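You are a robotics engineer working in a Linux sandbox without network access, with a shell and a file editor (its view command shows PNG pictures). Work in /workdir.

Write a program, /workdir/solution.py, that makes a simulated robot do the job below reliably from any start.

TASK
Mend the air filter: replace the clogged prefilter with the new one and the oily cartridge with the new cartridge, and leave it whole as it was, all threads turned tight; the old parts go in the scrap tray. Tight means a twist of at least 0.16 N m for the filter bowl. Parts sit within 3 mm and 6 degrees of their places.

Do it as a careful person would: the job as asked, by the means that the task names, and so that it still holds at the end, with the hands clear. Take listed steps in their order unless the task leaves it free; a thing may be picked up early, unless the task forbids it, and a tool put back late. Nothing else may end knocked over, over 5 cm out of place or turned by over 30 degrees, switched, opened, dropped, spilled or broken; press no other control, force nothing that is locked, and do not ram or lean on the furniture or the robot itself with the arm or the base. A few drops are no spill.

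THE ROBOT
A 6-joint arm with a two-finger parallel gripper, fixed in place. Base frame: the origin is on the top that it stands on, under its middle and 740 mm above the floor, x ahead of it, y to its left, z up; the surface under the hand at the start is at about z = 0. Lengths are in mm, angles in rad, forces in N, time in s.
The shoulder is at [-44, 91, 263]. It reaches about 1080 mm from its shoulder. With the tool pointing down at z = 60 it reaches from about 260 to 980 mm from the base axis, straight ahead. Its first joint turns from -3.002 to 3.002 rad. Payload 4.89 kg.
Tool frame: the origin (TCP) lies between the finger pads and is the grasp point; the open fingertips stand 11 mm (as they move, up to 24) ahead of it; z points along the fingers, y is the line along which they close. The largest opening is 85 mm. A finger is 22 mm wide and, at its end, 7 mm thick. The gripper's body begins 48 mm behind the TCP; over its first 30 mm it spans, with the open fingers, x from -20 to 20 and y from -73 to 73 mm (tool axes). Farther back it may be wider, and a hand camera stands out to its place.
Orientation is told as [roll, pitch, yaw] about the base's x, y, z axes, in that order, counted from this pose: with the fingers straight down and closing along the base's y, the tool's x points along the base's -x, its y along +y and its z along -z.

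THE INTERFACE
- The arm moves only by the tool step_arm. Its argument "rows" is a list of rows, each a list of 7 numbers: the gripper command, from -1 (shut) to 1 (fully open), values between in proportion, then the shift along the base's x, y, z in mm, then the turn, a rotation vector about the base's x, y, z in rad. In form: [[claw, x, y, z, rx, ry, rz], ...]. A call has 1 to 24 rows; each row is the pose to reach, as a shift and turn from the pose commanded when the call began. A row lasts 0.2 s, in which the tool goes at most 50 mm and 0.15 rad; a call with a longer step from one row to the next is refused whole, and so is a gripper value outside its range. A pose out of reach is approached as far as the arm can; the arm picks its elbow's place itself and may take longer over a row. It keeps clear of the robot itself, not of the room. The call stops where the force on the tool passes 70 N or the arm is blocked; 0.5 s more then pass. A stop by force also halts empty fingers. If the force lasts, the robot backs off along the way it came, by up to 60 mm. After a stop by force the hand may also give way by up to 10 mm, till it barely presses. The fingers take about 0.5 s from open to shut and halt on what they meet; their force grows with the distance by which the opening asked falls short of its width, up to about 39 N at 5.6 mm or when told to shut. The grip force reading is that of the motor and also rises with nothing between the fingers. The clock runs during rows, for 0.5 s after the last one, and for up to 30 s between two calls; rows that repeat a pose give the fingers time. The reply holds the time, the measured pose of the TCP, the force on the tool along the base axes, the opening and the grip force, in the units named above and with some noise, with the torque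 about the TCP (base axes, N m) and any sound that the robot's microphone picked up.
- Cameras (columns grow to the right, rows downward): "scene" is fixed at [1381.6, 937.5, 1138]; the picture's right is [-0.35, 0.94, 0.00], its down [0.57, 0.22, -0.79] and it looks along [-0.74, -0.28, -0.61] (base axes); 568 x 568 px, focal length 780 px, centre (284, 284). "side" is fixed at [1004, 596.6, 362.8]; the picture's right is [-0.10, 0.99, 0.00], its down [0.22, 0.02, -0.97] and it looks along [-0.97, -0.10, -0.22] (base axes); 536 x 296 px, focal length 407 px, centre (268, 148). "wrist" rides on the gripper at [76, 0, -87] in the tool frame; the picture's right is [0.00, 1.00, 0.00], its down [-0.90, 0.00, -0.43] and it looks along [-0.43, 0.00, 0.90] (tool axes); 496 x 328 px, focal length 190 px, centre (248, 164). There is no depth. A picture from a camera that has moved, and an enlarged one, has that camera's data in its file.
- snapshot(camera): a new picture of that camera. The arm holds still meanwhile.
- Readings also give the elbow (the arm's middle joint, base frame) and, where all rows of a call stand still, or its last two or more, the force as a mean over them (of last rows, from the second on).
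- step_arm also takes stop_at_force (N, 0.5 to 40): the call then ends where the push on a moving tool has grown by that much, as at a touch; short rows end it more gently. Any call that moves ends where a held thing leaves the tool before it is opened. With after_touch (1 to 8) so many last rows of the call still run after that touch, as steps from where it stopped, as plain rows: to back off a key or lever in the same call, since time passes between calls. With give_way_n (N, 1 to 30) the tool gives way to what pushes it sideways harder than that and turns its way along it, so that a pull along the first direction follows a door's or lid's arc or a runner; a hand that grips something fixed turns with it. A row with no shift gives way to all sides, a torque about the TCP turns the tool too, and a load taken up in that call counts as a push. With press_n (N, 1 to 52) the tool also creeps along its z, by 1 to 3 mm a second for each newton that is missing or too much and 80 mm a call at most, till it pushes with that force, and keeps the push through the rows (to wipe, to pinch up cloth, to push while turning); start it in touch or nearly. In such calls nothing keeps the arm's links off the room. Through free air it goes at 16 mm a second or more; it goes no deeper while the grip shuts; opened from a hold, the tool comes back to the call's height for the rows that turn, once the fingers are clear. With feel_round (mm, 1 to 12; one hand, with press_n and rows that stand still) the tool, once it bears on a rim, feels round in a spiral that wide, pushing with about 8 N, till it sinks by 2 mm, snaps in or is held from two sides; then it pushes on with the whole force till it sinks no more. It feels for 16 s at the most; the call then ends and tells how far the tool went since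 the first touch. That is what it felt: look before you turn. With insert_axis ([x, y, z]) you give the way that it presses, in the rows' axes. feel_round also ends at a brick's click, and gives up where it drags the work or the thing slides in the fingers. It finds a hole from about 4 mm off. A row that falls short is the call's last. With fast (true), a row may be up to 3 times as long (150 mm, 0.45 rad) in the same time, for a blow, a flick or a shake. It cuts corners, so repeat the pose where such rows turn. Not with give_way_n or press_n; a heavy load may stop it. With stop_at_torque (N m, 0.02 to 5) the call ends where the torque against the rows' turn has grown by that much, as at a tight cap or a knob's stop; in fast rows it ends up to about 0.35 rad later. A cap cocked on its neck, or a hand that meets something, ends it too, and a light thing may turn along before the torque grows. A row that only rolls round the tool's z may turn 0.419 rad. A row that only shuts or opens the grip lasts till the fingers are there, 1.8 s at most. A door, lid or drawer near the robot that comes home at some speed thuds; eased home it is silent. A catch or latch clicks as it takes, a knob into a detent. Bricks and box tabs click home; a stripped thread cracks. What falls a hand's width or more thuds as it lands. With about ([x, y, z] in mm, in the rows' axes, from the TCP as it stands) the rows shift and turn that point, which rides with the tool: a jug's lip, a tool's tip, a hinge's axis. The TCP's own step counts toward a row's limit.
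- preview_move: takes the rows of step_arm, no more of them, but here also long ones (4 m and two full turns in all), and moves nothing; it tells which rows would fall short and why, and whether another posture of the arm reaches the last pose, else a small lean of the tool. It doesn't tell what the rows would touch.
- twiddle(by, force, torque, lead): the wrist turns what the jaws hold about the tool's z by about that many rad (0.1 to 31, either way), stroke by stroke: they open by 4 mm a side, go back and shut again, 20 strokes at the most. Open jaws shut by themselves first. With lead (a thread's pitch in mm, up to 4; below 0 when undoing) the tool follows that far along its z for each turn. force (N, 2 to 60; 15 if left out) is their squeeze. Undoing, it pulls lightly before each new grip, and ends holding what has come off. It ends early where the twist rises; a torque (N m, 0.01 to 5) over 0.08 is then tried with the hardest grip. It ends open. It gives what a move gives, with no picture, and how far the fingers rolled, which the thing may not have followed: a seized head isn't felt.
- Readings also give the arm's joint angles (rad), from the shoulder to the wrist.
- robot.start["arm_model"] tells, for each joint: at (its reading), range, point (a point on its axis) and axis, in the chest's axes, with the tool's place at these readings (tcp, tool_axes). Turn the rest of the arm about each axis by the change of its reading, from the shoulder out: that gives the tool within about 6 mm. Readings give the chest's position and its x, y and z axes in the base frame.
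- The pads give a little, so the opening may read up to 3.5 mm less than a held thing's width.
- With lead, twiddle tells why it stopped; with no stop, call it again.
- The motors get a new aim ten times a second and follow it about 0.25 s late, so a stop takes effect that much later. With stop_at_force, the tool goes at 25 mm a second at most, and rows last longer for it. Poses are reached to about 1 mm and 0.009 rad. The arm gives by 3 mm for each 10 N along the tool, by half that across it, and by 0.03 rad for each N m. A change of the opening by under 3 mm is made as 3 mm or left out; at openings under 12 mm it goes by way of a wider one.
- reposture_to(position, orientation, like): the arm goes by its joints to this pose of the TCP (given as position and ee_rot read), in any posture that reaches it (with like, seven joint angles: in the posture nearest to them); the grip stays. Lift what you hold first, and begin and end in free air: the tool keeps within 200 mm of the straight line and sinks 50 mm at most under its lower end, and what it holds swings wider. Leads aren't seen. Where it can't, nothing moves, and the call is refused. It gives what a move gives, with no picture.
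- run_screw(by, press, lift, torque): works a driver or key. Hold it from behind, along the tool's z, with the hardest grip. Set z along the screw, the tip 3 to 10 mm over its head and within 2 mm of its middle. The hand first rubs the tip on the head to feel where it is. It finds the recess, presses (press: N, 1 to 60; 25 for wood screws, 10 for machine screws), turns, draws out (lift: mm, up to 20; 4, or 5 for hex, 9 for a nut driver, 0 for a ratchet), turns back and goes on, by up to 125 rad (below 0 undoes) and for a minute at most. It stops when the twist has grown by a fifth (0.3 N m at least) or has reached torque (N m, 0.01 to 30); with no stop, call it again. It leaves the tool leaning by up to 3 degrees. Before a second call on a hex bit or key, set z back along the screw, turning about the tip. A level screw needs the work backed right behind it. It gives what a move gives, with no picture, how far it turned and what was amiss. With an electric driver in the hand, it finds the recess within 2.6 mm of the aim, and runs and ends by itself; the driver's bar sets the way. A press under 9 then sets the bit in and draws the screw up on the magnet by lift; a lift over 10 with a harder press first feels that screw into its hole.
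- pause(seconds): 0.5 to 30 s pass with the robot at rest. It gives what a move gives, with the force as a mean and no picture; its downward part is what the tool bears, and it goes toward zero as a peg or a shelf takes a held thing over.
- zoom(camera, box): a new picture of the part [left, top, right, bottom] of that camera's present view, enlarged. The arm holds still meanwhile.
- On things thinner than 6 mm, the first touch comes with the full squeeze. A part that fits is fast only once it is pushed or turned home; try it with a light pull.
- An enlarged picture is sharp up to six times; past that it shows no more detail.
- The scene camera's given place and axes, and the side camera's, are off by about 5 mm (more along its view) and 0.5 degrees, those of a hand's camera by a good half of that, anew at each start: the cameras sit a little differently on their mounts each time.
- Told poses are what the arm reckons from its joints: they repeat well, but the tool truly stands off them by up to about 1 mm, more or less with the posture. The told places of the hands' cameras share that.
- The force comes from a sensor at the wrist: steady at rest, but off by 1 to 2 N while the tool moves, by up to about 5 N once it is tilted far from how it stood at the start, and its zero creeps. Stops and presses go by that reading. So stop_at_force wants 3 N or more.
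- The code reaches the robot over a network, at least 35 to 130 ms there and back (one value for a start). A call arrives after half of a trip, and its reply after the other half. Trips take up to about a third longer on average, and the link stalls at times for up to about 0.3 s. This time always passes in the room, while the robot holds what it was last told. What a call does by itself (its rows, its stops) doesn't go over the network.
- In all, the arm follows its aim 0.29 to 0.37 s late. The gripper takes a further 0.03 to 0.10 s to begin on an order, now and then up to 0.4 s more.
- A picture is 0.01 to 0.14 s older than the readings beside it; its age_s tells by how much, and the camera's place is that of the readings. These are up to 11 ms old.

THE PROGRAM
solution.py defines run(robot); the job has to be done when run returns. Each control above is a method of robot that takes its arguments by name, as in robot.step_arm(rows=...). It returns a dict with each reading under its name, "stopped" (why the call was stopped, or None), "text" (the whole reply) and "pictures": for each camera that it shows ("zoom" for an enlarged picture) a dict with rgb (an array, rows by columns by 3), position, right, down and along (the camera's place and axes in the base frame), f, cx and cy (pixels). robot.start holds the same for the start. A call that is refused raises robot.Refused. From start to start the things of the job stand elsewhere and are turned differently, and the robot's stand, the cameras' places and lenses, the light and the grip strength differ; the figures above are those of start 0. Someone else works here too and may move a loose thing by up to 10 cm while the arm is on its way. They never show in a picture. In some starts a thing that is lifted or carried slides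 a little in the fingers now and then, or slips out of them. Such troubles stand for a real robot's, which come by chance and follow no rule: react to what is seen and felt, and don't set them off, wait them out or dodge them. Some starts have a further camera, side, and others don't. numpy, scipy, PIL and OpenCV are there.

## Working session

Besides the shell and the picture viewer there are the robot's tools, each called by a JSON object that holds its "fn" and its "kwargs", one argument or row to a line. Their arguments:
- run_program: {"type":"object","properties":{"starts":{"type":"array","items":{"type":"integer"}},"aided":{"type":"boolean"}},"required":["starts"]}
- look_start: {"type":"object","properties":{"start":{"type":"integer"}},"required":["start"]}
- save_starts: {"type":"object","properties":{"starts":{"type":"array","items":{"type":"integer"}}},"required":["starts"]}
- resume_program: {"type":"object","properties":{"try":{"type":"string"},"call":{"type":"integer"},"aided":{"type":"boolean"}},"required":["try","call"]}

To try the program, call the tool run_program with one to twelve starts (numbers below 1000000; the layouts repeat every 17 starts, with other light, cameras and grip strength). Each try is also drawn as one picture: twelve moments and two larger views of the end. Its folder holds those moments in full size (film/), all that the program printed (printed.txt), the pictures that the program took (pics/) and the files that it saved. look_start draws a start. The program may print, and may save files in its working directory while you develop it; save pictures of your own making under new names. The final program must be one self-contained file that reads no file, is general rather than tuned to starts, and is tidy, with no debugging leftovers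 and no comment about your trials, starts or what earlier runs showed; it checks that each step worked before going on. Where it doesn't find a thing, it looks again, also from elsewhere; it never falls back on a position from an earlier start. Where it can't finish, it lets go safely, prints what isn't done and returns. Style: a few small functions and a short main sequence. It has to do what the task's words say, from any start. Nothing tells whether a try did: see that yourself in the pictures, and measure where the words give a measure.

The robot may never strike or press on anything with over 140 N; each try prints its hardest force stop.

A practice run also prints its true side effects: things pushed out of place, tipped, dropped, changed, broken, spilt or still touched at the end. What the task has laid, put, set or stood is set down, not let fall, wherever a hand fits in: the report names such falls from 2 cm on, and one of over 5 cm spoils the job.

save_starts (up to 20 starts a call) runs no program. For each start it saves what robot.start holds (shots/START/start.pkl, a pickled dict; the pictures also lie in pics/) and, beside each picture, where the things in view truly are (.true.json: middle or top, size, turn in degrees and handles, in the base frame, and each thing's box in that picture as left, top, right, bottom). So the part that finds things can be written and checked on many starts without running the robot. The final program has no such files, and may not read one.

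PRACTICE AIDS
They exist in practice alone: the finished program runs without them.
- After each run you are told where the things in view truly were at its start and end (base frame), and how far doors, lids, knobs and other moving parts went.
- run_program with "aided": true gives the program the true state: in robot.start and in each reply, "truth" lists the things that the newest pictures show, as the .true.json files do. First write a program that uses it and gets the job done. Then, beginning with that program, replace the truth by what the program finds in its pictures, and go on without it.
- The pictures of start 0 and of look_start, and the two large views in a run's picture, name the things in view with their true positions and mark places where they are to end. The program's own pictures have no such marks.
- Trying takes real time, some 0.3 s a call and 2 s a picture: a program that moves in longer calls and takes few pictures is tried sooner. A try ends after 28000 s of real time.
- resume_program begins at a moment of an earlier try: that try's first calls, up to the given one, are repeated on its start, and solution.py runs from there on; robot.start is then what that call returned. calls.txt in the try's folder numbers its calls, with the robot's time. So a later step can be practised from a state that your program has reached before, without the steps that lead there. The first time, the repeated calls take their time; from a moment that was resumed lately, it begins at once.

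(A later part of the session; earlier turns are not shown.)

View /tmp/a.png

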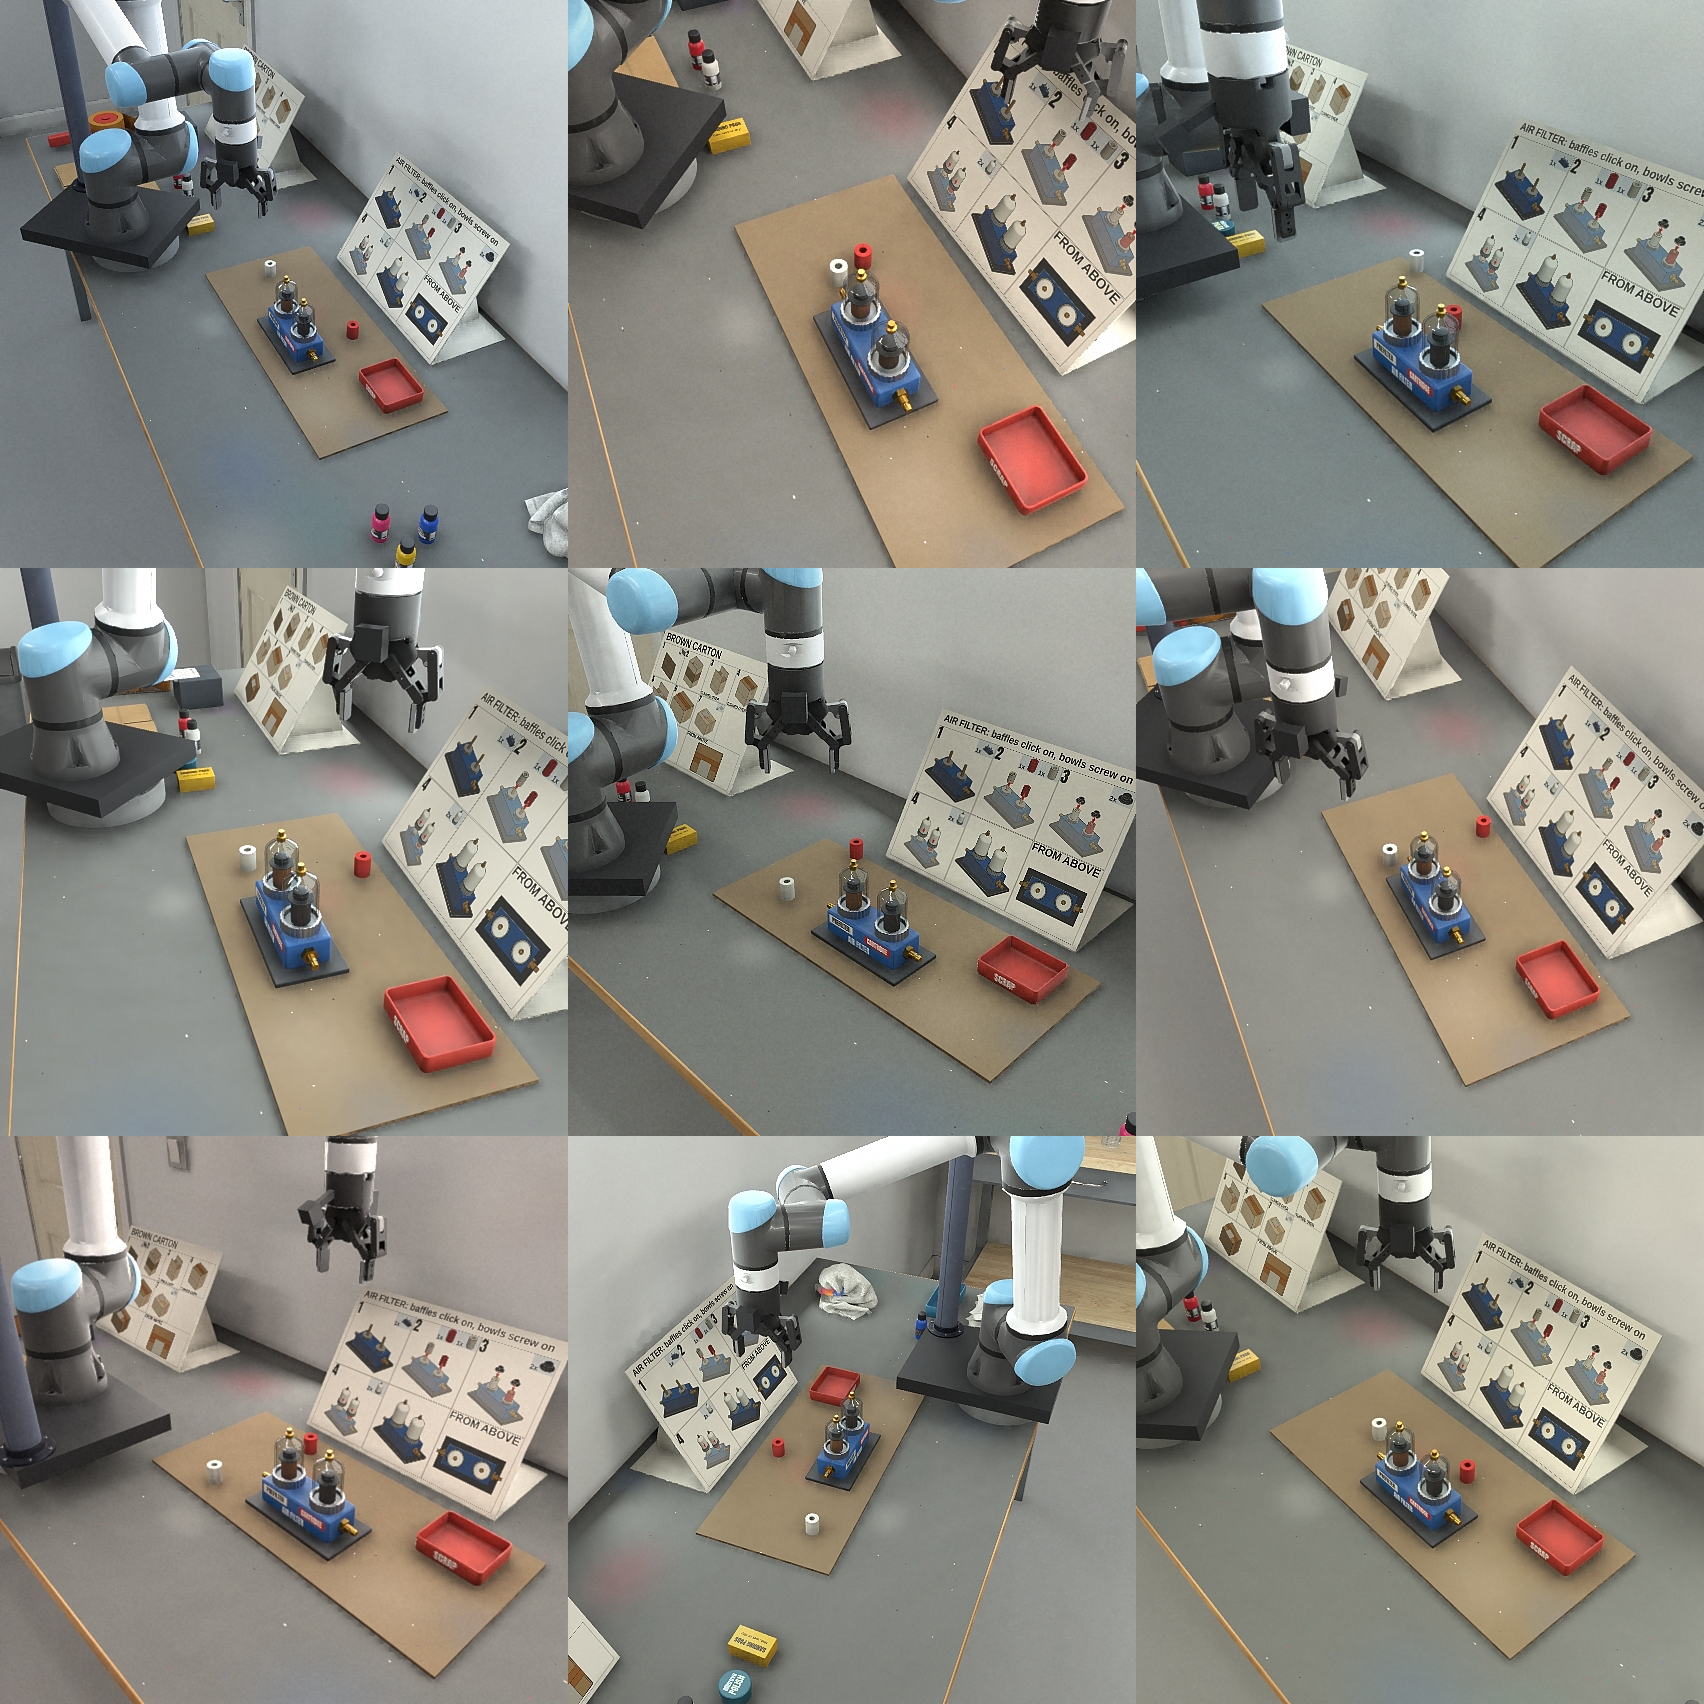

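View /tmp/b.png

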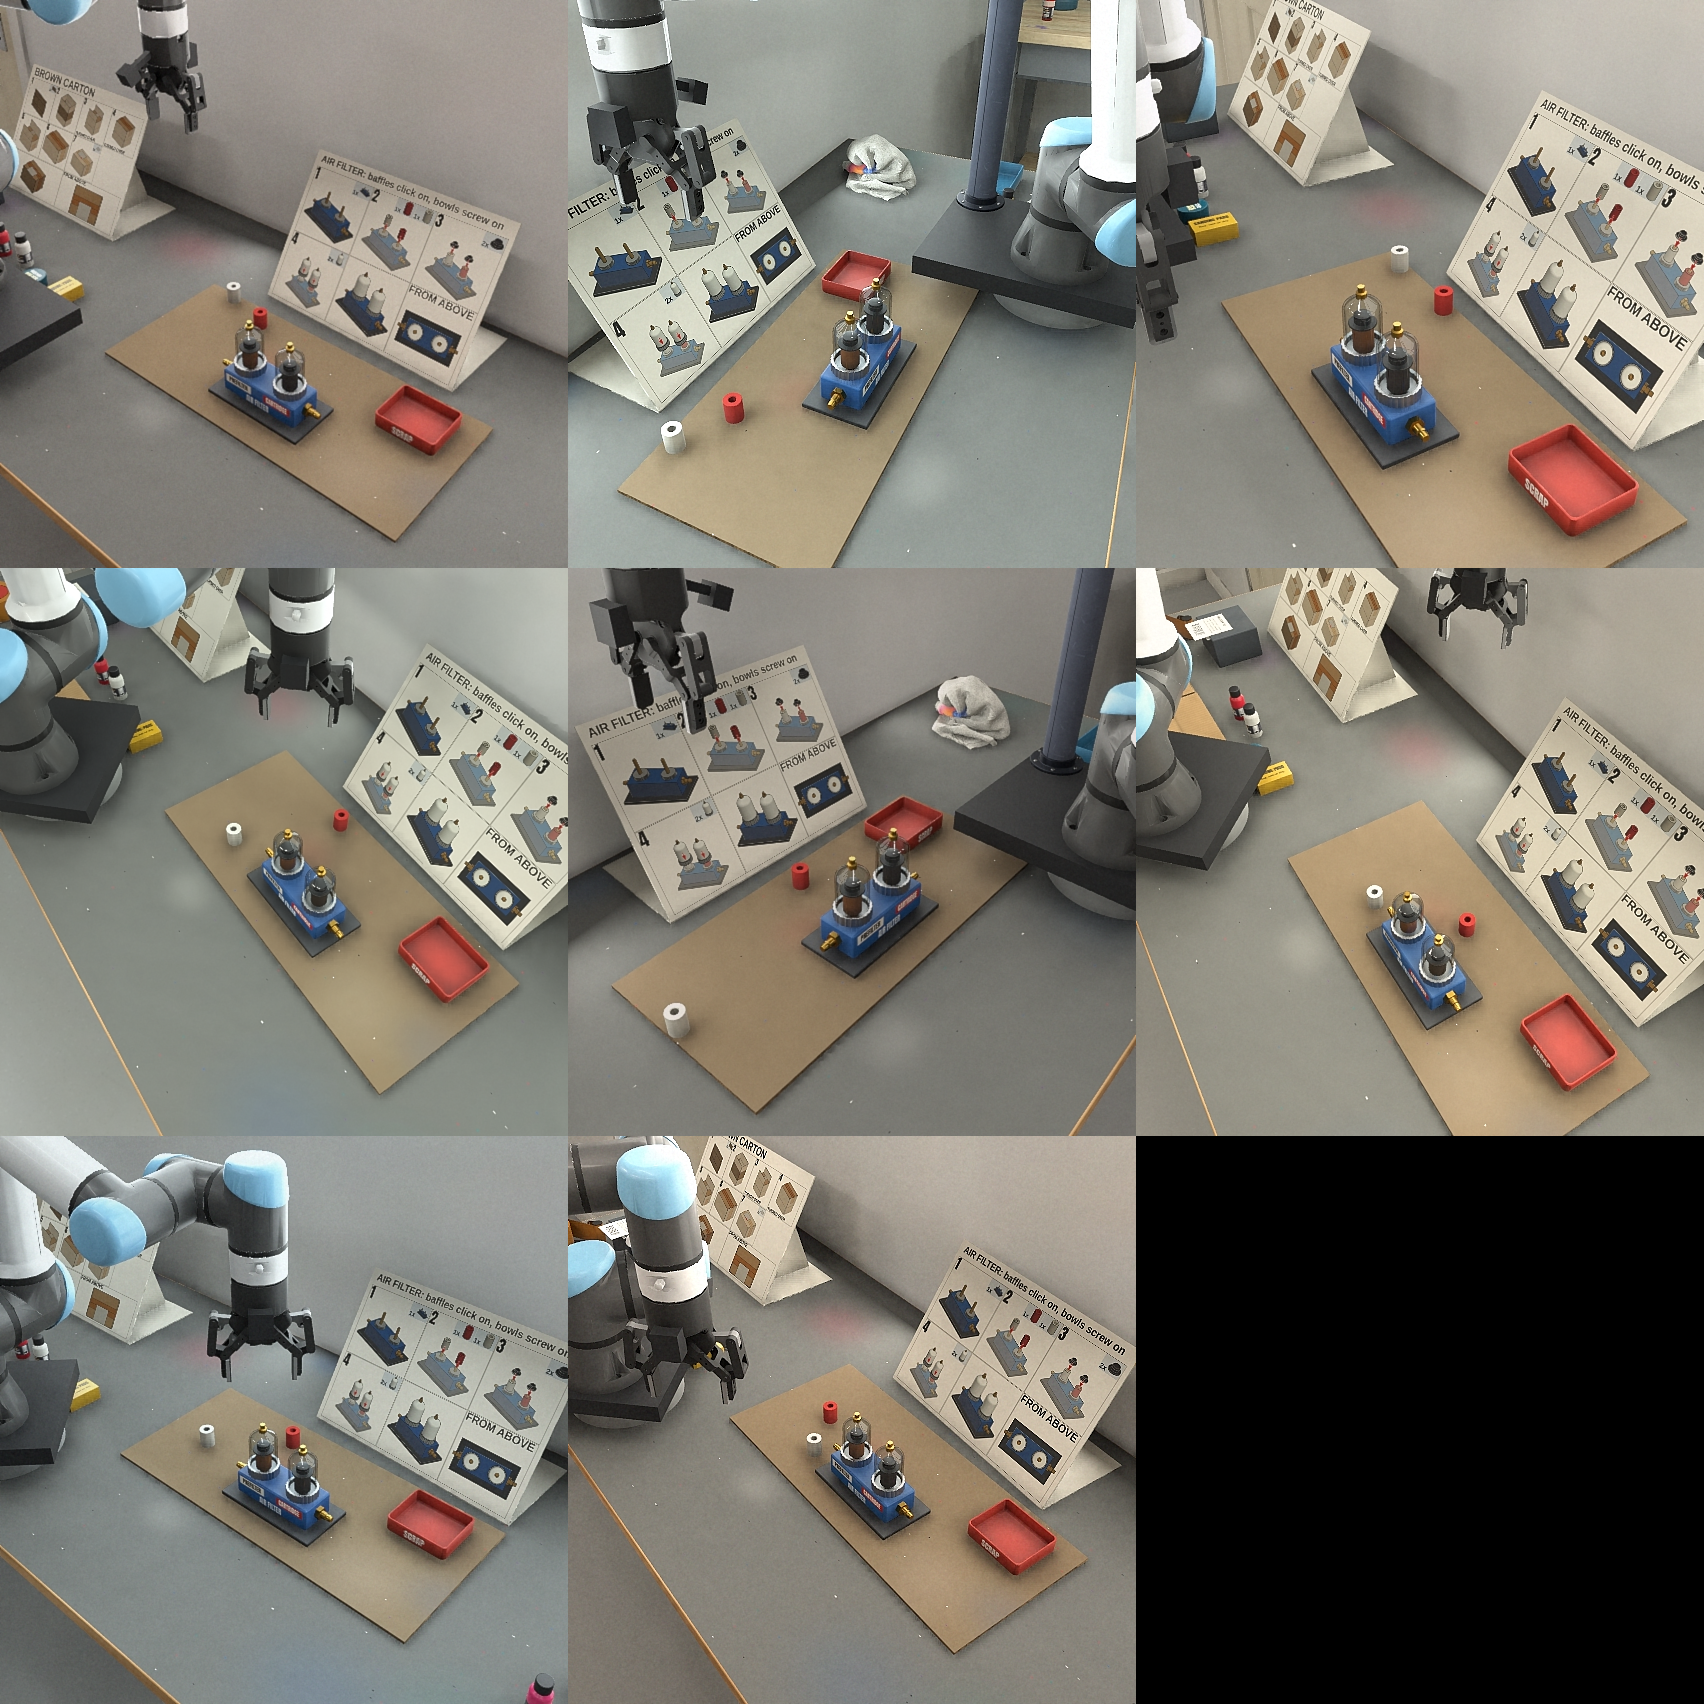

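View /tmp/c.png

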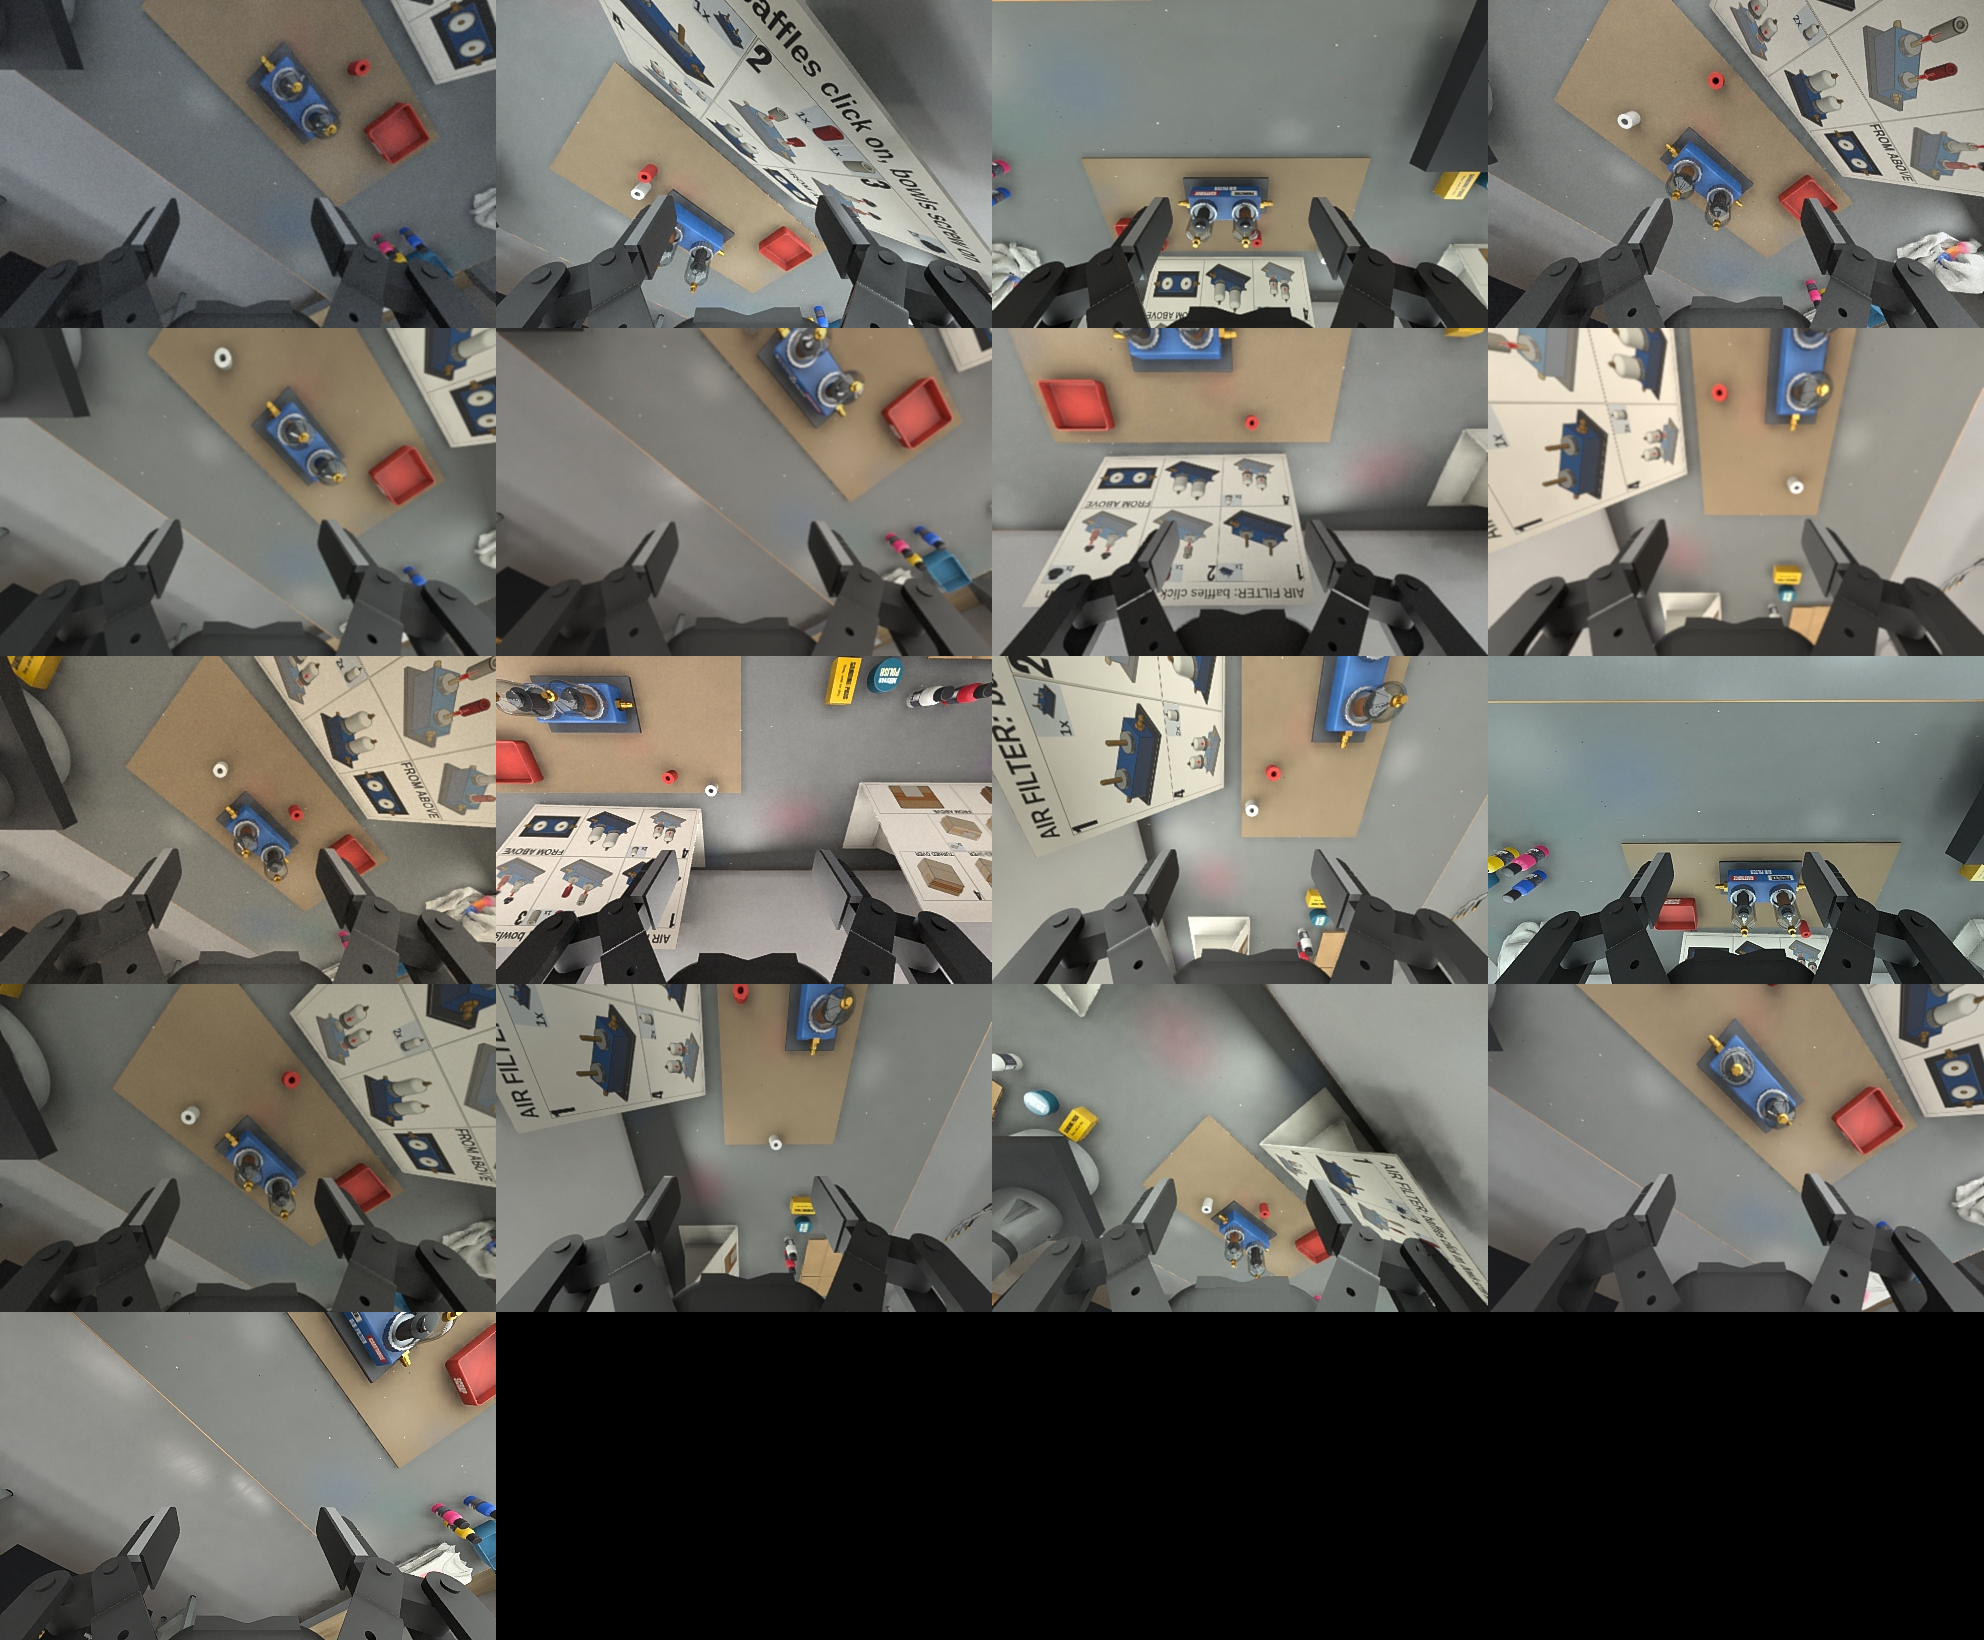

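```bash
cd /workdir; cat > ex.py <<'E'
import numpy as np, math
from scipy.spatial.transform import Rotation as R
class A:
    def __init__(s,robot,claw=1.0):
        s.r=robot; s.last=robot.start; s.claw=claw
    @property
    def p(s): return np.array(s.last['position'],float)
    @property
    def rot(s): return R.from_euler('xyz',s.last['ee_rot'])
    def show(s,tag=''):
        l=s.last
        print(tag,'|',l['text'].replace('\n','; '))
    def brief(s,tag=''):
        l=s.last
        print(tag,'t',l['time_s'],'p',l['position'],'rot',l['ee_rot'],'F',l['force'],'T',l['torque'],'w',l['grip_width'],'gf',l['grasp_force'],'stop',l['stopped'],{k:v for k,v in l.items() if k not in ('stopped', 'text', 'time_s', 'position', 'ee_rot', 'force', 'torque', 'grip_width', 'grasp_force', 'joint angles', 'elbow', 'chest position', 'chest axes', 'truth', 'pictures', 'arm_model')})
    def step(s,rows,**k):
        s.last=s.r.step_arm(rows=[[float(x) for x in r] for r in rows],**k); return s.last
    def go(s,p,yaw=None,v=40,hold=0,**k):
        d=np.array(p,float)-s.p
        e=s.last['ee_rot']
        if yaw is None: yaw=e[2]
        j=s.last['joint angles']
        dy=(yaw-e[2]+math.pi)%(2*math.pi)-math.pi
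        if j[6]-dy>3.0: dy+=2*math.pi
        if j[6]-dy<-3.0: dy-=2*math.pi
        n=max(1,int(math.ceil(max(np.linalg.norm(d)/v,abs(dy)/0.14))))
        if n+hold>24:
            f=20/n
            s.go(s.p+d*f,e[2]+dy*f,v,0,**k); return s.go(p,yaw,v,hold,**k)
        rows=[]
        for i in range(1,n+1):
            f=i/n
            q=R.from_euler('xyz',[e[0]*(1-f),e[1]*(1-f),e[2]+dy*f])*s.rot.inv()
            rows.append([s.claw,*(d*f),*q.as_rotvec()])
        return s.step(rows+[rows[-1]]*hold,**k)
    def rel(s,d,v=40,hold=0,**k):
        d=np.array(d,float); n=max(1,int(math.ceil(np.linalg.norm(d)/v)))
        rows=[[s.claw,*(d*i/n),0,0,0] for i in range(1,n+1)]
        return s.step(rows+[rows[-1]]*hold,**k)
    def grip(s,w,n=1):
        s.claw=max(-1,min(1,w/42.5-1)); return s.step([[s.claw,0,0,0,0,0,0]]*n)
    def zoom(s,cam,pt,half):
        c=s.r.snapshot(camera=cam)['pictures'][cam] if cam=='wrist' else s.cams[cam]
        d=np.array(pt)-c['position']; z=d@c['along']
        u=c['cx']+c['f']*(d@c['right'])/z; v=c['cy']+c['f']*(d@c['down'])/z
        h=half*c['f']/z; H,W=c['rgb'].shape[:2]
        return s.r.zoom(camera=cam,box=[int(u-h*W/H),int(v-h),int(u+h*W/H),int(v+h)])
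E
cat > solution.py <<'E'
import sys; sys.path.insert(0,'/workdir')
from ex import *
def run(robot):
    a=A(robot); a.cams=robot.start['pictures']
    P=np.array([173.3,474.3,0]); yaw=math.radians(45)
    r=a.go(P+[0,0,220],yaw); a.show('go'); print(r.keys(), r['pictures'].keys())
    a.zoom('wrist',P+[0,0,110],70)
    a.go(P+[0,0,180],yaw); a.brief()
    a.zoom('wrist',P+[0,0,110],60)
    a.grip(66); a.brief()
    a.go(P+[0,0,114],yaw,v=20); a.brief()
    a.zoom('wrist',P+[0,0,110],60)
    a.grip(0); a.show('shut')
    a.zoom('side',P+[0,0,130],90)
    a.last=robot.twiddle(by=-20,force=40,lead=-3); a.show('tw')
    a.zoom('side',P+[0,0,130],90)
E
```

```text
(no output)
```

{"fn": "run_program", "kwargs": {
  "starts": [0],
  "aided": true
}}

```text
start 0: the program ran to its end; ended at 75 s after 14 calls; force stops 0; side effects: none; picture: runs/003_start0/film.png
truly, at the start (base frame, mm): new prefilter middle [1.0, 368.0, 23.0], turned -68.0 degrees; new cartridge middle [146.0, 616.0, 23.0], turned -91.0 degrees; baffle middle [173.0, 474.0, 107.0], turned 45.0 degrees; filter bowl middle [173.0, 474.0, 104.0], turned 45.0 degrees; baffle middle [233.0, 534.0, 107.0], turned 45.0 degrees; filter bowl middle [233.0, 534.0, 104.0], turned 45.0 degrees; clogged prefilter middle [173.0, 474.0, 82.0], turned 45.0 degrees; oily cartridge middle [233.0, 534.0, 82.0], turned 45.0 degrees; f scrap top [277.0, 734.0, 10.0], turned 45.0 degrees; filter head middle [203.0, 504.0, 57.0], turned 45.0 degrees; air filter board middle [171.0, 536.0, 3.0], turned 45.0 degrees
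truly, at the end (base frame, mm): new prefilter middle [1.0, 368.0, 23.0], turned -68.0 degrees; new cartridge middle [146.0, 616.0, 23.0], turned -91.0 degrees; baffle middle [173.0, 474.0, 107.0], turned 45.0 degrees; filter bowl middle [173.0, 474.0, 108.0], turned 36.0 degrees; baffle middle [233.0, 534.0, 107.0], turned 45.0 degrees; filter bowl middle [233.0, 534.0, 104.0], turned 45.0 degrees; clogged prefilter middle [173.0, 474.0, 82.0], turned 45.0 degrees; oily cartridge middle [233.0, 534.0, 82.0], turned 45.0 degrees; f scrap top [277.0, 734.0, 10.0], turned 45.0 degrees; filter head middle [203.0, 504.0, 57.0], turned 45.0 degrees; air filter board middle [171.0, 536.0, 3.0], turned 45.0 degrees; scrap tray middle [277.0, 734.0, 20.0], turned 45.0 degrees; air filter leaflet middle [-41.0, 712.0, 133.0], turned 45.0 degrees
go | time_s: 1.9; position: [173.6, 473.7, 219.6]; ee_rot: [0.0, 0.002, 0.785]; force: [-0.5, 0.1, 0.6]; torque: [-0.01, -0.07, 0.02]; grip_width: 85.2; grasp_force: 0.2; joint angles: [1.058, 0.11, 0.0, 2.066, 2.175, 1.571, 0.272]; elbow: [77.1, 44.0, 684.9]; joints allow a turn about the tool's z of: [2.793, -3.316]; chest position: [-0.2, 0.3, 262.9]; chest axes: [[1.0, 0.0, 0.0], [0.0, 1.0, 0.0], [0.0, 0.0, 1.0]]
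dict_keys(['stopped', 'text', 'time_s', 'position', 'ee_rot', 'force', 'torque', 'grip_width', 'grasp_force', 'joint angles', 'elbow', "joints allow a turn about the tool's z of", 'chest position', 'chest axes', 'truth', 'pictures']) dict_keys([])
 t 3.1 p [172.8, 474.5, 180.9] rot [0.002, 0.002, 0.784] F [0.2, 0.1, -0.1] T [0.0, 0.05, 0.05] w 85.2 gf 0.0 stop None {"joints allow a turn about the tool's z of": [2.793, -3.316]}
 t 4.4 p [172.8, 474.4, 180.7] rot [0.002, 0.002, 0.784] F [0.0, 0.1, 0.0] T [0.0, 0.02, 0.05] w 66.0 gf 0.0 stop None {'mean force': [0.1, 0.04, 0.03], "joints allow a turn about the tool's z of": [2.793, -3.316]}
 t 5.9 p [173.2, 474.8, 113.3] rot [-0.004, -0.004, 0.783] F [-0.4, 0.2, 0.5] T [-0.02, -0.03, 0.03] w 66.0 gf 0.1 stop None {"joints allow a turn about the tool's z of": [2.793, -3.316]}
shut | time_s: 8.1; position: [173.5, 474.6, 114.3]; ee_rot: [-0.004, -0.004, 0.783]; force: [-0.6, -0.8, 2.7]; mean force: [-0.47, -0.68, 2.32]; torque: [0.01, -0.06, 0.03]; grip_width: 46.5; grasp_force: 38.6; joint angles: [1.061, 0.312, 0.0, 2.176, 2.491, 1.576, 0.278]; elbow: [118.1, 117.1, 666.8]; joints allow a turn about the tool's z of: [2.793, -3.316]; chest position: [-0.2, 0.3, 262.9]; chest axes: [[1.0, 0.0, 0.0], [0.0, 1.0, 0.0], [0.0, 0.0, 1.0]]
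tw | time_s: 75.1; position: [173.9, 474.7, 120.2]; ee_rot: [-0.015, 0.0, -2.517]; force: [-0.4, 0.0, 0.2]; mean force: [-0.45, 0.36, 0.11]; torque: [-0.01, -0.06, 0.04]; grip_width: 67.5; grasp_force: 0.1; joint angles: [1.051, 0.297, 0.0, 2.176, 2.48, 1.557, -2.716]; elbow: [116.0, 111.0, 668.9]; chest position: [-0.2, 0.3, 262.9]; chest axes: [[1.0, 0.0, 0.0], [0.0, 1.0, 0.0], [0.0, 0.0, 1.0]]; fingers rolled: -12.409; strokes: 6
```

```bash
cd /workdir; cat > mont.py <<'E'
import sys,glob
from PIL import Image
cols=int(sys.argv[1]); fs=[]
for a in sys.argv[2:]: fs+=sorted(glob.glob(a))
im=[Image.open(f).convert('RGB') for f in fs]
w=max(i.width for i in im);h=max(i.height for i in im)
W=Image.new('RGB',(w*cols,h*((len(im)+cols-1)//cols)))
for k,i in enumerate(im): W.paste(i,(w*(k%cols),h*(k//cols)))
W.save('/tmp/a.png'); print([f.split('/')[-1] for f in fs])
E
python3 mont.py 3 'runs/003_start0/pics/00[1-9]*.png' 'runs/003_start0/pics/01*.png'; cat runs/003_start0/calls.txt
```

```text
['002_wrist.png', '003_zoom.png', '005_wrist.png', '006_zoom.png', '010_wrist.png', '011_zoom.png', '013_zoom.png', '016_zoom.png']
1 1.9 s step_arm
2 2.0 s snapshot
3 2.1 s zoom
4 3.1 s step_arm
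5 3.1 s snapshot
6 3.2 s zoom
7 4.4 s step_arm
8 5.9 s step_arm
9 6.0 s snapshot
10 6.0 s zoom
11 8.1 s step_arm
12 8.2 s zoom
13 75.1 s twiddle
14 75.1 s zoom
```

View /tmp/a.png

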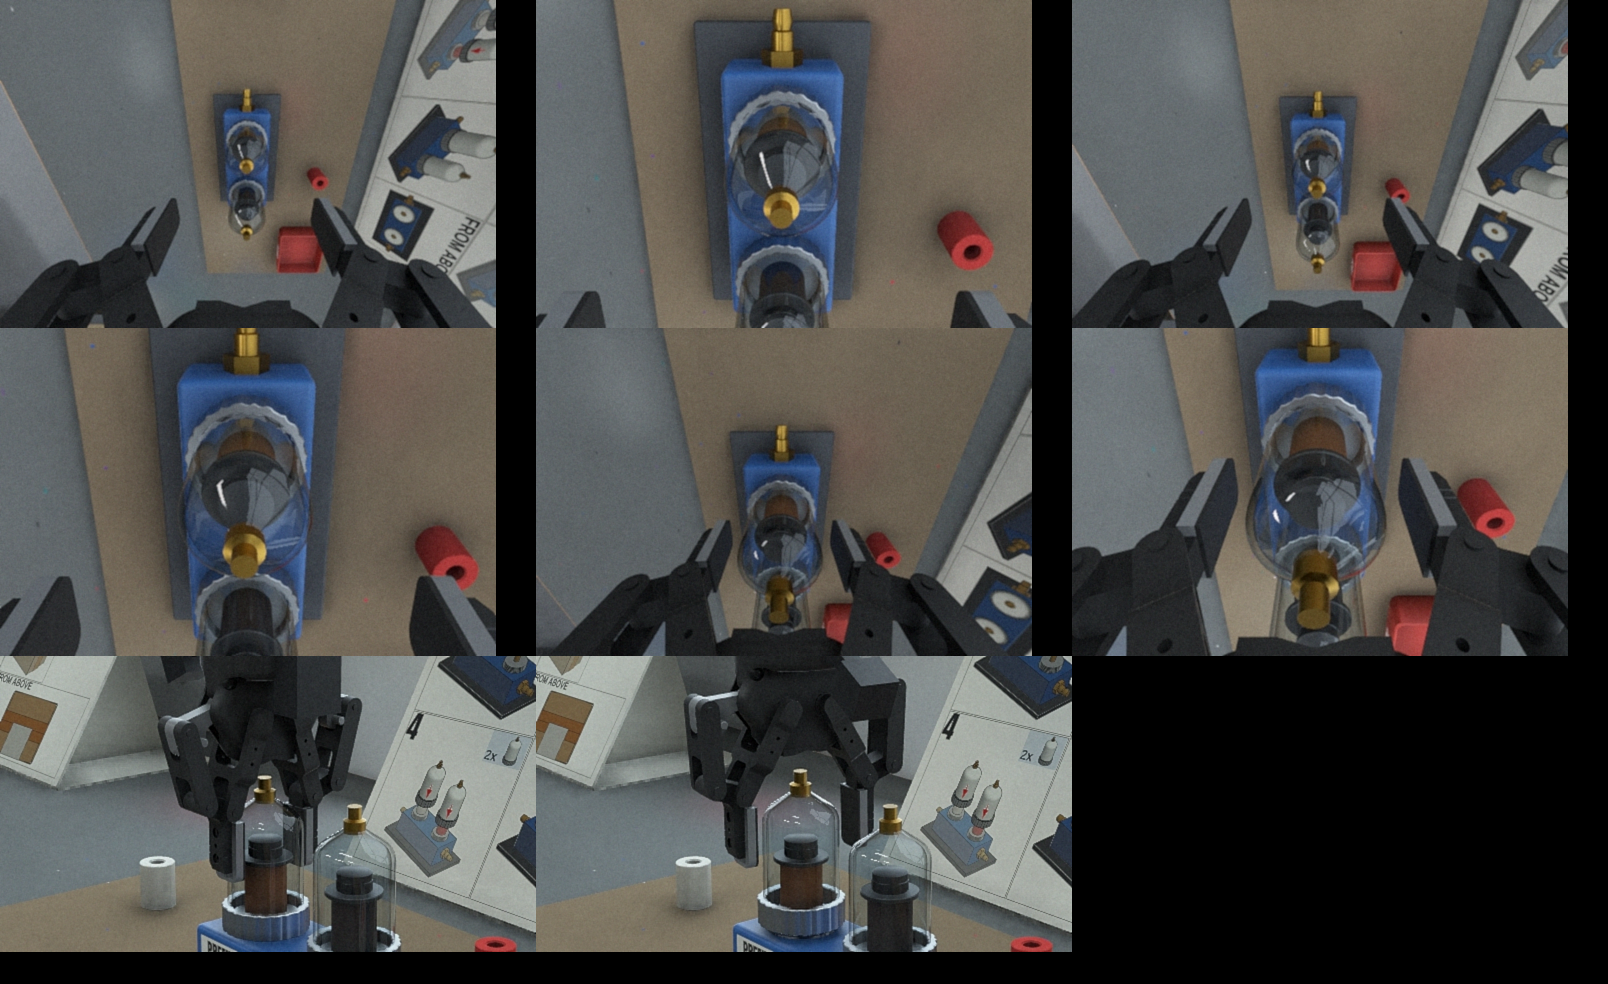

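```bash
cd /workdir; cat > solution.py <<'E'
import sys,pickle; sys.path.insert(0,'/workdir')
from ex import *
def tr(a,names=('filter bowl',)):
    r=a.r.snapshot(camera='scene')
    print('   ',[(t['name'],t['centre'],t['yaw'],t['tilt']) for t in r['truth'] if t['name'] in names])
def run(robot):
    a=A(robot,0.55); a.cams=pickle.load(open('/workdir/shots/0/start.pkl','rb'))['pictures']
    P=np.array([173.3,474.3,0]); yaw=math.radians(45)
    for i in range(3):
        a.last=robot.twiddle(by=-6.3,force=30,lead=-2); a.show('tw'); tr(a)
        a.zoom('side',P+[0,0,110],60)
        if a.last['grasp_force']>5: break
E
```

```text
(no output)
```

{"fn": "resume_program", "kwargs": {
  "try": "003_start0",
  "call": 13,
  "aided": true
}}

```text
start 0: the program ran to its end; ended at 110 s after 3 calls; force stops 0; side effects: f bowl0 is still touched; picture: runs/004_start0/film.png
truly, at the start (base frame, mm): new prefilter middle [1.0, 368.0, 23.0], turned -68.0 degrees; new cartridge middle [146.0, 616.0, 23.0], turned -91.0 degrees; baffle middle [173.0, 474.0, 107.0], turned 45.0 degrees; filter bowl middle [173.0, 474.0, 104.0], turned 45.0 degrees; baffle middle [233.0, 534.0, 107.0], turned 45.0 degrees; filter bowl middle [233.0, 534.0, 104.0], turned 45.0 degrees; clogged prefilter middle [173.0, 474.0, 82.0], turned 45.0 degrees; oily cartridge middle [233.0, 534.0, 82.0], turned 45.0 degrees; f scrap top [277.0, 734.0, 10.0], turned 45.0 degrees; filter head middle [203.0, 504.0, 57.0], turned 45.0 degrees; air filter board middle [171.0, 536.0, 3.0], turned 45.0 degrees
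truly, at the end (base frame, mm): new prefilter middle [1.0, 368.0, 23.0], turned -68.0 degrees; new cartridge middle [146.0, 616.0, 23.0], turned -91.0 degrees; baffle middle [173.0, 474.0, 107.0], turned 45.0 degrees; filter bowl middle [174.0, 474.0, 114.0], turned 36.0 degrees; baffle middle [232.0, 534.0, 107.0], turned 45.0 degrees; filter bowl middle [232.0, 534.0, 104.0], turned 45.0 degrees; clogged prefilter middle [173.0, 474.0, 82.0], turned 45.0 degrees; oily cartridge middle [232.0, 534.0, 82.0], turned 45.0 degrees; f scrap top [277.0, 734.0, 10.0], turned 45.0 degrees; filter head middle [203.0, 504.0, 57.0], turned 45.0 degrees; air filter board middle [171.0, 536.0, 3.0], turned 45.0 degrees; scrap tray middle [277.0, 734.0, 20.0], turned 45.0 degrees; air filter leaflet middle [-41.0, 712.0, 133.0], turned 45.0 degrees
tw | time_s: 110.0; position: [174.7, 473.9, 127.7]; ee_rot: [-0.016, -0.002, -2.52]; force: [-0.4, 0.2, -0.7]; torque: [-0.03, -0.05, 0.03]; grip_width: 46.5; grasp_force: 38.0; joint angles: [1.047, 0.279, 0.0, 2.173, 2.456, 1.555, -2.717]; elbow: [111.9, 105.1, 672.0]; chest position: [-0.2, 0.3, 262.9]; chest axes: [[1.0, 0.0, 0.0], [0.0, 1.0, 0.0], [0.0, 0.0, 1.0]]; fingers rolled: -6.283; strokes: 3; stopped: it has come off its thread and is still held
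    [('filter bowl', [174.0, 474.0, 114.0], 36.0, 2), ('filter bowl', [232.0, 534.0, 104.0], 45.0, 0)]
```

```bash
cd /workdir; cat >> ex.py <<'E'
def tr(a,names=('filter bowl',)):
    r=a.r.snapshot(camera='scene')
    print('   ',[(t['name'],t['centre'],t['yaw'],t['tilt']) for t in r['truth'] if t['name'] in names])
E
cat > solution.py <<'E'
import sys,pickle; sys.path.insert(0,'/workdir')
from ex import *
def run(robot):
    a=A(robot,-1); a.cams=pickle.load(open('/workdir/shots/0/start.pkl','rb'))['pictures']
    P=np.array([173.3,474.3,0]); yaw=math.radians(45)
    U=np.array([1,1,0])/2**.5; V=np.array([-1,1,0])/2**.5; B=np.array([171,536,0.])
    a.rel([0,0,55],v=15); a.brief('lift')
    a.zoom('side',P+[0,0,110],70)
    S=B+U*130+V*-110
    S=B+U*-90+V*70
    a.go(a.p,yaw); a.brief('turn')
    a.go(S+[0,0,182],yaw); a.brief()
    a.go(S+[0,0,75],yaw); a.brief()
    a.zoom('wrist',S+[0,0,40],60)
    a.rel([0,0,-20],v=2,stop_at_force=4); a.show('touch')
    a.grip(66); a.brief(); tr(a)
    a.go(S+[0,0,182],yaw); a.brief()
    a.go(P+[0,0,182],yaw); a.grip(45)
    a.go(P+[0,0,140],yaw); a.brief()
    a.zoom('wrist',P+[0,0,100],30)
    a.zoom('side',P+[0,0,95],50)
    a.zoom('scene',P+[0,0,95],60)
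    a.go(P+[0,0,126],yaw); a.brief()
    a.zoom('side',P+[0,0,110],50)
E
```

```text
(no output)
```

{"fn": "resume_program", "kwargs": {
  "try": "004_start0",
  "call": 14,
  "aided": true
}}

```text
start 0: the program ran to its end; ended at 130 s after 20 calls; force stops 0; side effects: none; picture: runs/005_start0/film.png
truly, at the start (base frame, mm): new prefilter middle [1.0, 368.0, 23.0], turned -68.0 degrees; new cartridge middle [146.0, 616.0, 23.0], turned -91.0 degrees; baffle middle [173.0, 474.0, 107.0], turned 45.0 degrees; filter bowl middle [173.0, 474.0, 104.0], turned 45.0 degrees; baffle middle [233.0, 534.0, 107.0], turned 45.0 degrees; filter bowl middle [233.0, 534.0, 104.0], turned 45.0 degrees; clogged prefilter middle [173.0, 474.0, 82.0], turned 45.0 degrees; oily cartridge middle [233.0, 534.0, 82.0], turned 45.0 degrees; f scrap top [277.0, 734.0, 10.0], turned 45.0 degrees; filter head middle [203.0, 504.0, 57.0], turned 45.0 degrees; air filter board middle [171.0, 536.0, 3.0], turned 45.0 degrees
truly, at the end (base frame, mm): new prefilter middle [1.0, 368.0, 23.0], turned -68.0 degrees; new cartridge middle [146.0, 616.0, 23.0], turned -91.0 degrees; baffle middle [173.0, 474.0, 107.0], turned 45.0 degrees; filter bowl middle [58.0, 520.0, 54.0], turned -134.0 degrees; baffle middle [232.0, 534.0, 107.0], turned 45.0 degrees; filter bowl middle [232.0, 534.0, 104.0], turned 45.0 degrees; clogged prefilter middle [173.0, 474.0, 82.0], turned 45.0 degrees; oily cartridge middle [232.0, 534.0, 82.0], turned 45.0 degrees; f scrap top [277.0, 734.0, 10.0], turned 45.0 degrees; filter head middle [203.0, 504.0, 57.0], turned 45.0 degrees; air filter board middle [171.0, 536.0, 3.0], turned 45.0 degrees; scrap tray middle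 [277.0, 734.0, 20.0], turned 45.0 degrees; air filter leaflet middle [-41.0, 712.0, 133.0], turned 45.0 degrees
lift t 111.6 p [174.8, 473.8, 183.1] rot [-0.016, -0.003, -2.52] F [-0.2, 0.3, -0.3] T [-0.03, -0.01, 0.06] w 46.5 gf 38.6 stop None {"joints allow a turn about the tool's z of": [5.76, -0.349]}
turn t 116.8 p [175.0, 474.1, 183.4] rot [0.002, 0.002, 0.787] F [-0.3, 0.0, -0.5] T [-0.01, -0.03, 0.02] w 46.5 gf 38.4 stop None {"joints allow a turn about the tool's z of": [2.793, -3.316]}
 t 118.3 p [57.2, 522.1, 181.5] rot [0.002, 0.002, 0.787] F [0.1, 0.3, -0.1] T [-0.02, 0.04, 0.04] w 46.5 gf 38.7 stop None {"joints allow a turn about the tool's z of": [2.443, -3.491]}
 t 119.7 p [58.0, 521.6, 75.2] rot [0.002, 0.002, 0.787] F [-0.1, 0.5, -0.1] T [-0.07, 0.02, 0.06] w 46.5 gf 38.2 stop None {"joints allow a turn about the tool's z of": [2.443, -3.491]}
touch | time_s: 121.8; position: [57.9, 521.5, 67.7]; ee_rot: [0.003, 0.002, 0.787]; force: [-0.2, -0.1, 1.0]; torque: [0.04, 0.01, 0.03]; grip_width: 46.5; grasp_force: 38.5; joint angles: [1.312, 0.475, 0.0, 2.103, 2.578, 1.567, 0.527]; elbow: [103.0, 190.0, 641.0]; joints allow a turn about the tool's z of: [2.443, -3.491]; chest position: [-0.2, 0.3, 262.9]; chest axes: [[1.0, 0.0, 0.0], [0.0, 1.0, 0.0], [0.0, 0.0, 1.0]]; stopped in row 6: the force on the tool changed by as much as was asked; the commanded pose now lies on the row's line, as far along as the tool got
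 t 122.9 p [57.8, 521.4, 67.6] rot [-0.002, -0.005, 0.787] F [-0.2, 0.4, 0.7] T [-0.06, 0.0, 0.02] w 66.9 gf 0.1 stop None {'mean force': [-0.19, 0.16, 0.65], "joints allow a turn about the tool's z of": [2.443, -3.491]}
    [('filter bowl', [58.0, 520.0, 54.0], -134.0, 0), ('filter bowl', [232.0, 534.0, 104.0], 45.0, 0)]
 t 124.3 p [58.3, 522.1, 181.7] rot [0.002, 0.005, 0.78] F [-0.2, 0.0, -0.3] T [0.0, -0.01, 0.02] w 66.9 gf 0.0 stop None {"joints allow a turn about the tool's z of": [2.443, -3.491]}
 t 128.3 p [174.0, 474.8, 140.1] rot [-0.007, 0.002, 0.78] F [-0.2, 0.0, 0.5] T [0.0, 0.0, 0.06] w 44.7 gf 0.0 stop None {"joints allow a turn about the tool's z of": [2.793, -3.316]}
 t 129.6 p [172.8, 474.5, 126.4] rot [0.0, -0.002, 0.791] F [-0.6, 0.2, 0.6] T [-0.04, -0.08, 0.05] w 44.7 gf 0.0 stop None {"joints allow a turn about the tool's z of": [2.793, -3.316]}
```

```bash
cd /workdir; python3 mont.py 3 'runs/005_start0/pics/*zoom.png'; cat runs/005_start0/calls.txt | tail -22 | tr '\n' ';'
```

```text
['021_zoom.png', '027_zoom.png', '036_zoom.png', '037_zoom.png', '038_zoom.png', '041_zoom.png']
13 75.1 s twiddle;14 110.0 s twiddle;15 111.6 s step_arm;16 111.6 s zoom;17 116.8 s step_arm;18 118.3 s step_arm;19 119.7 s step_arm;20 119.8 s snapshot;21 119.8 s zoom;22 121.8 s step_arm;23 122.9 s step_arm;24 123.0 s snapshot;25 124.3 s step_arm;26 126.0 s step_arm;27 127.1 s step_arm;28 128.3 s step_arm;29 128.3 s snapshot;30 128.4 s zoom;31 128.5 s zoom;32 128.6 s zoom;33 129.6 s step_arm;34 129.6 s zoom;
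```

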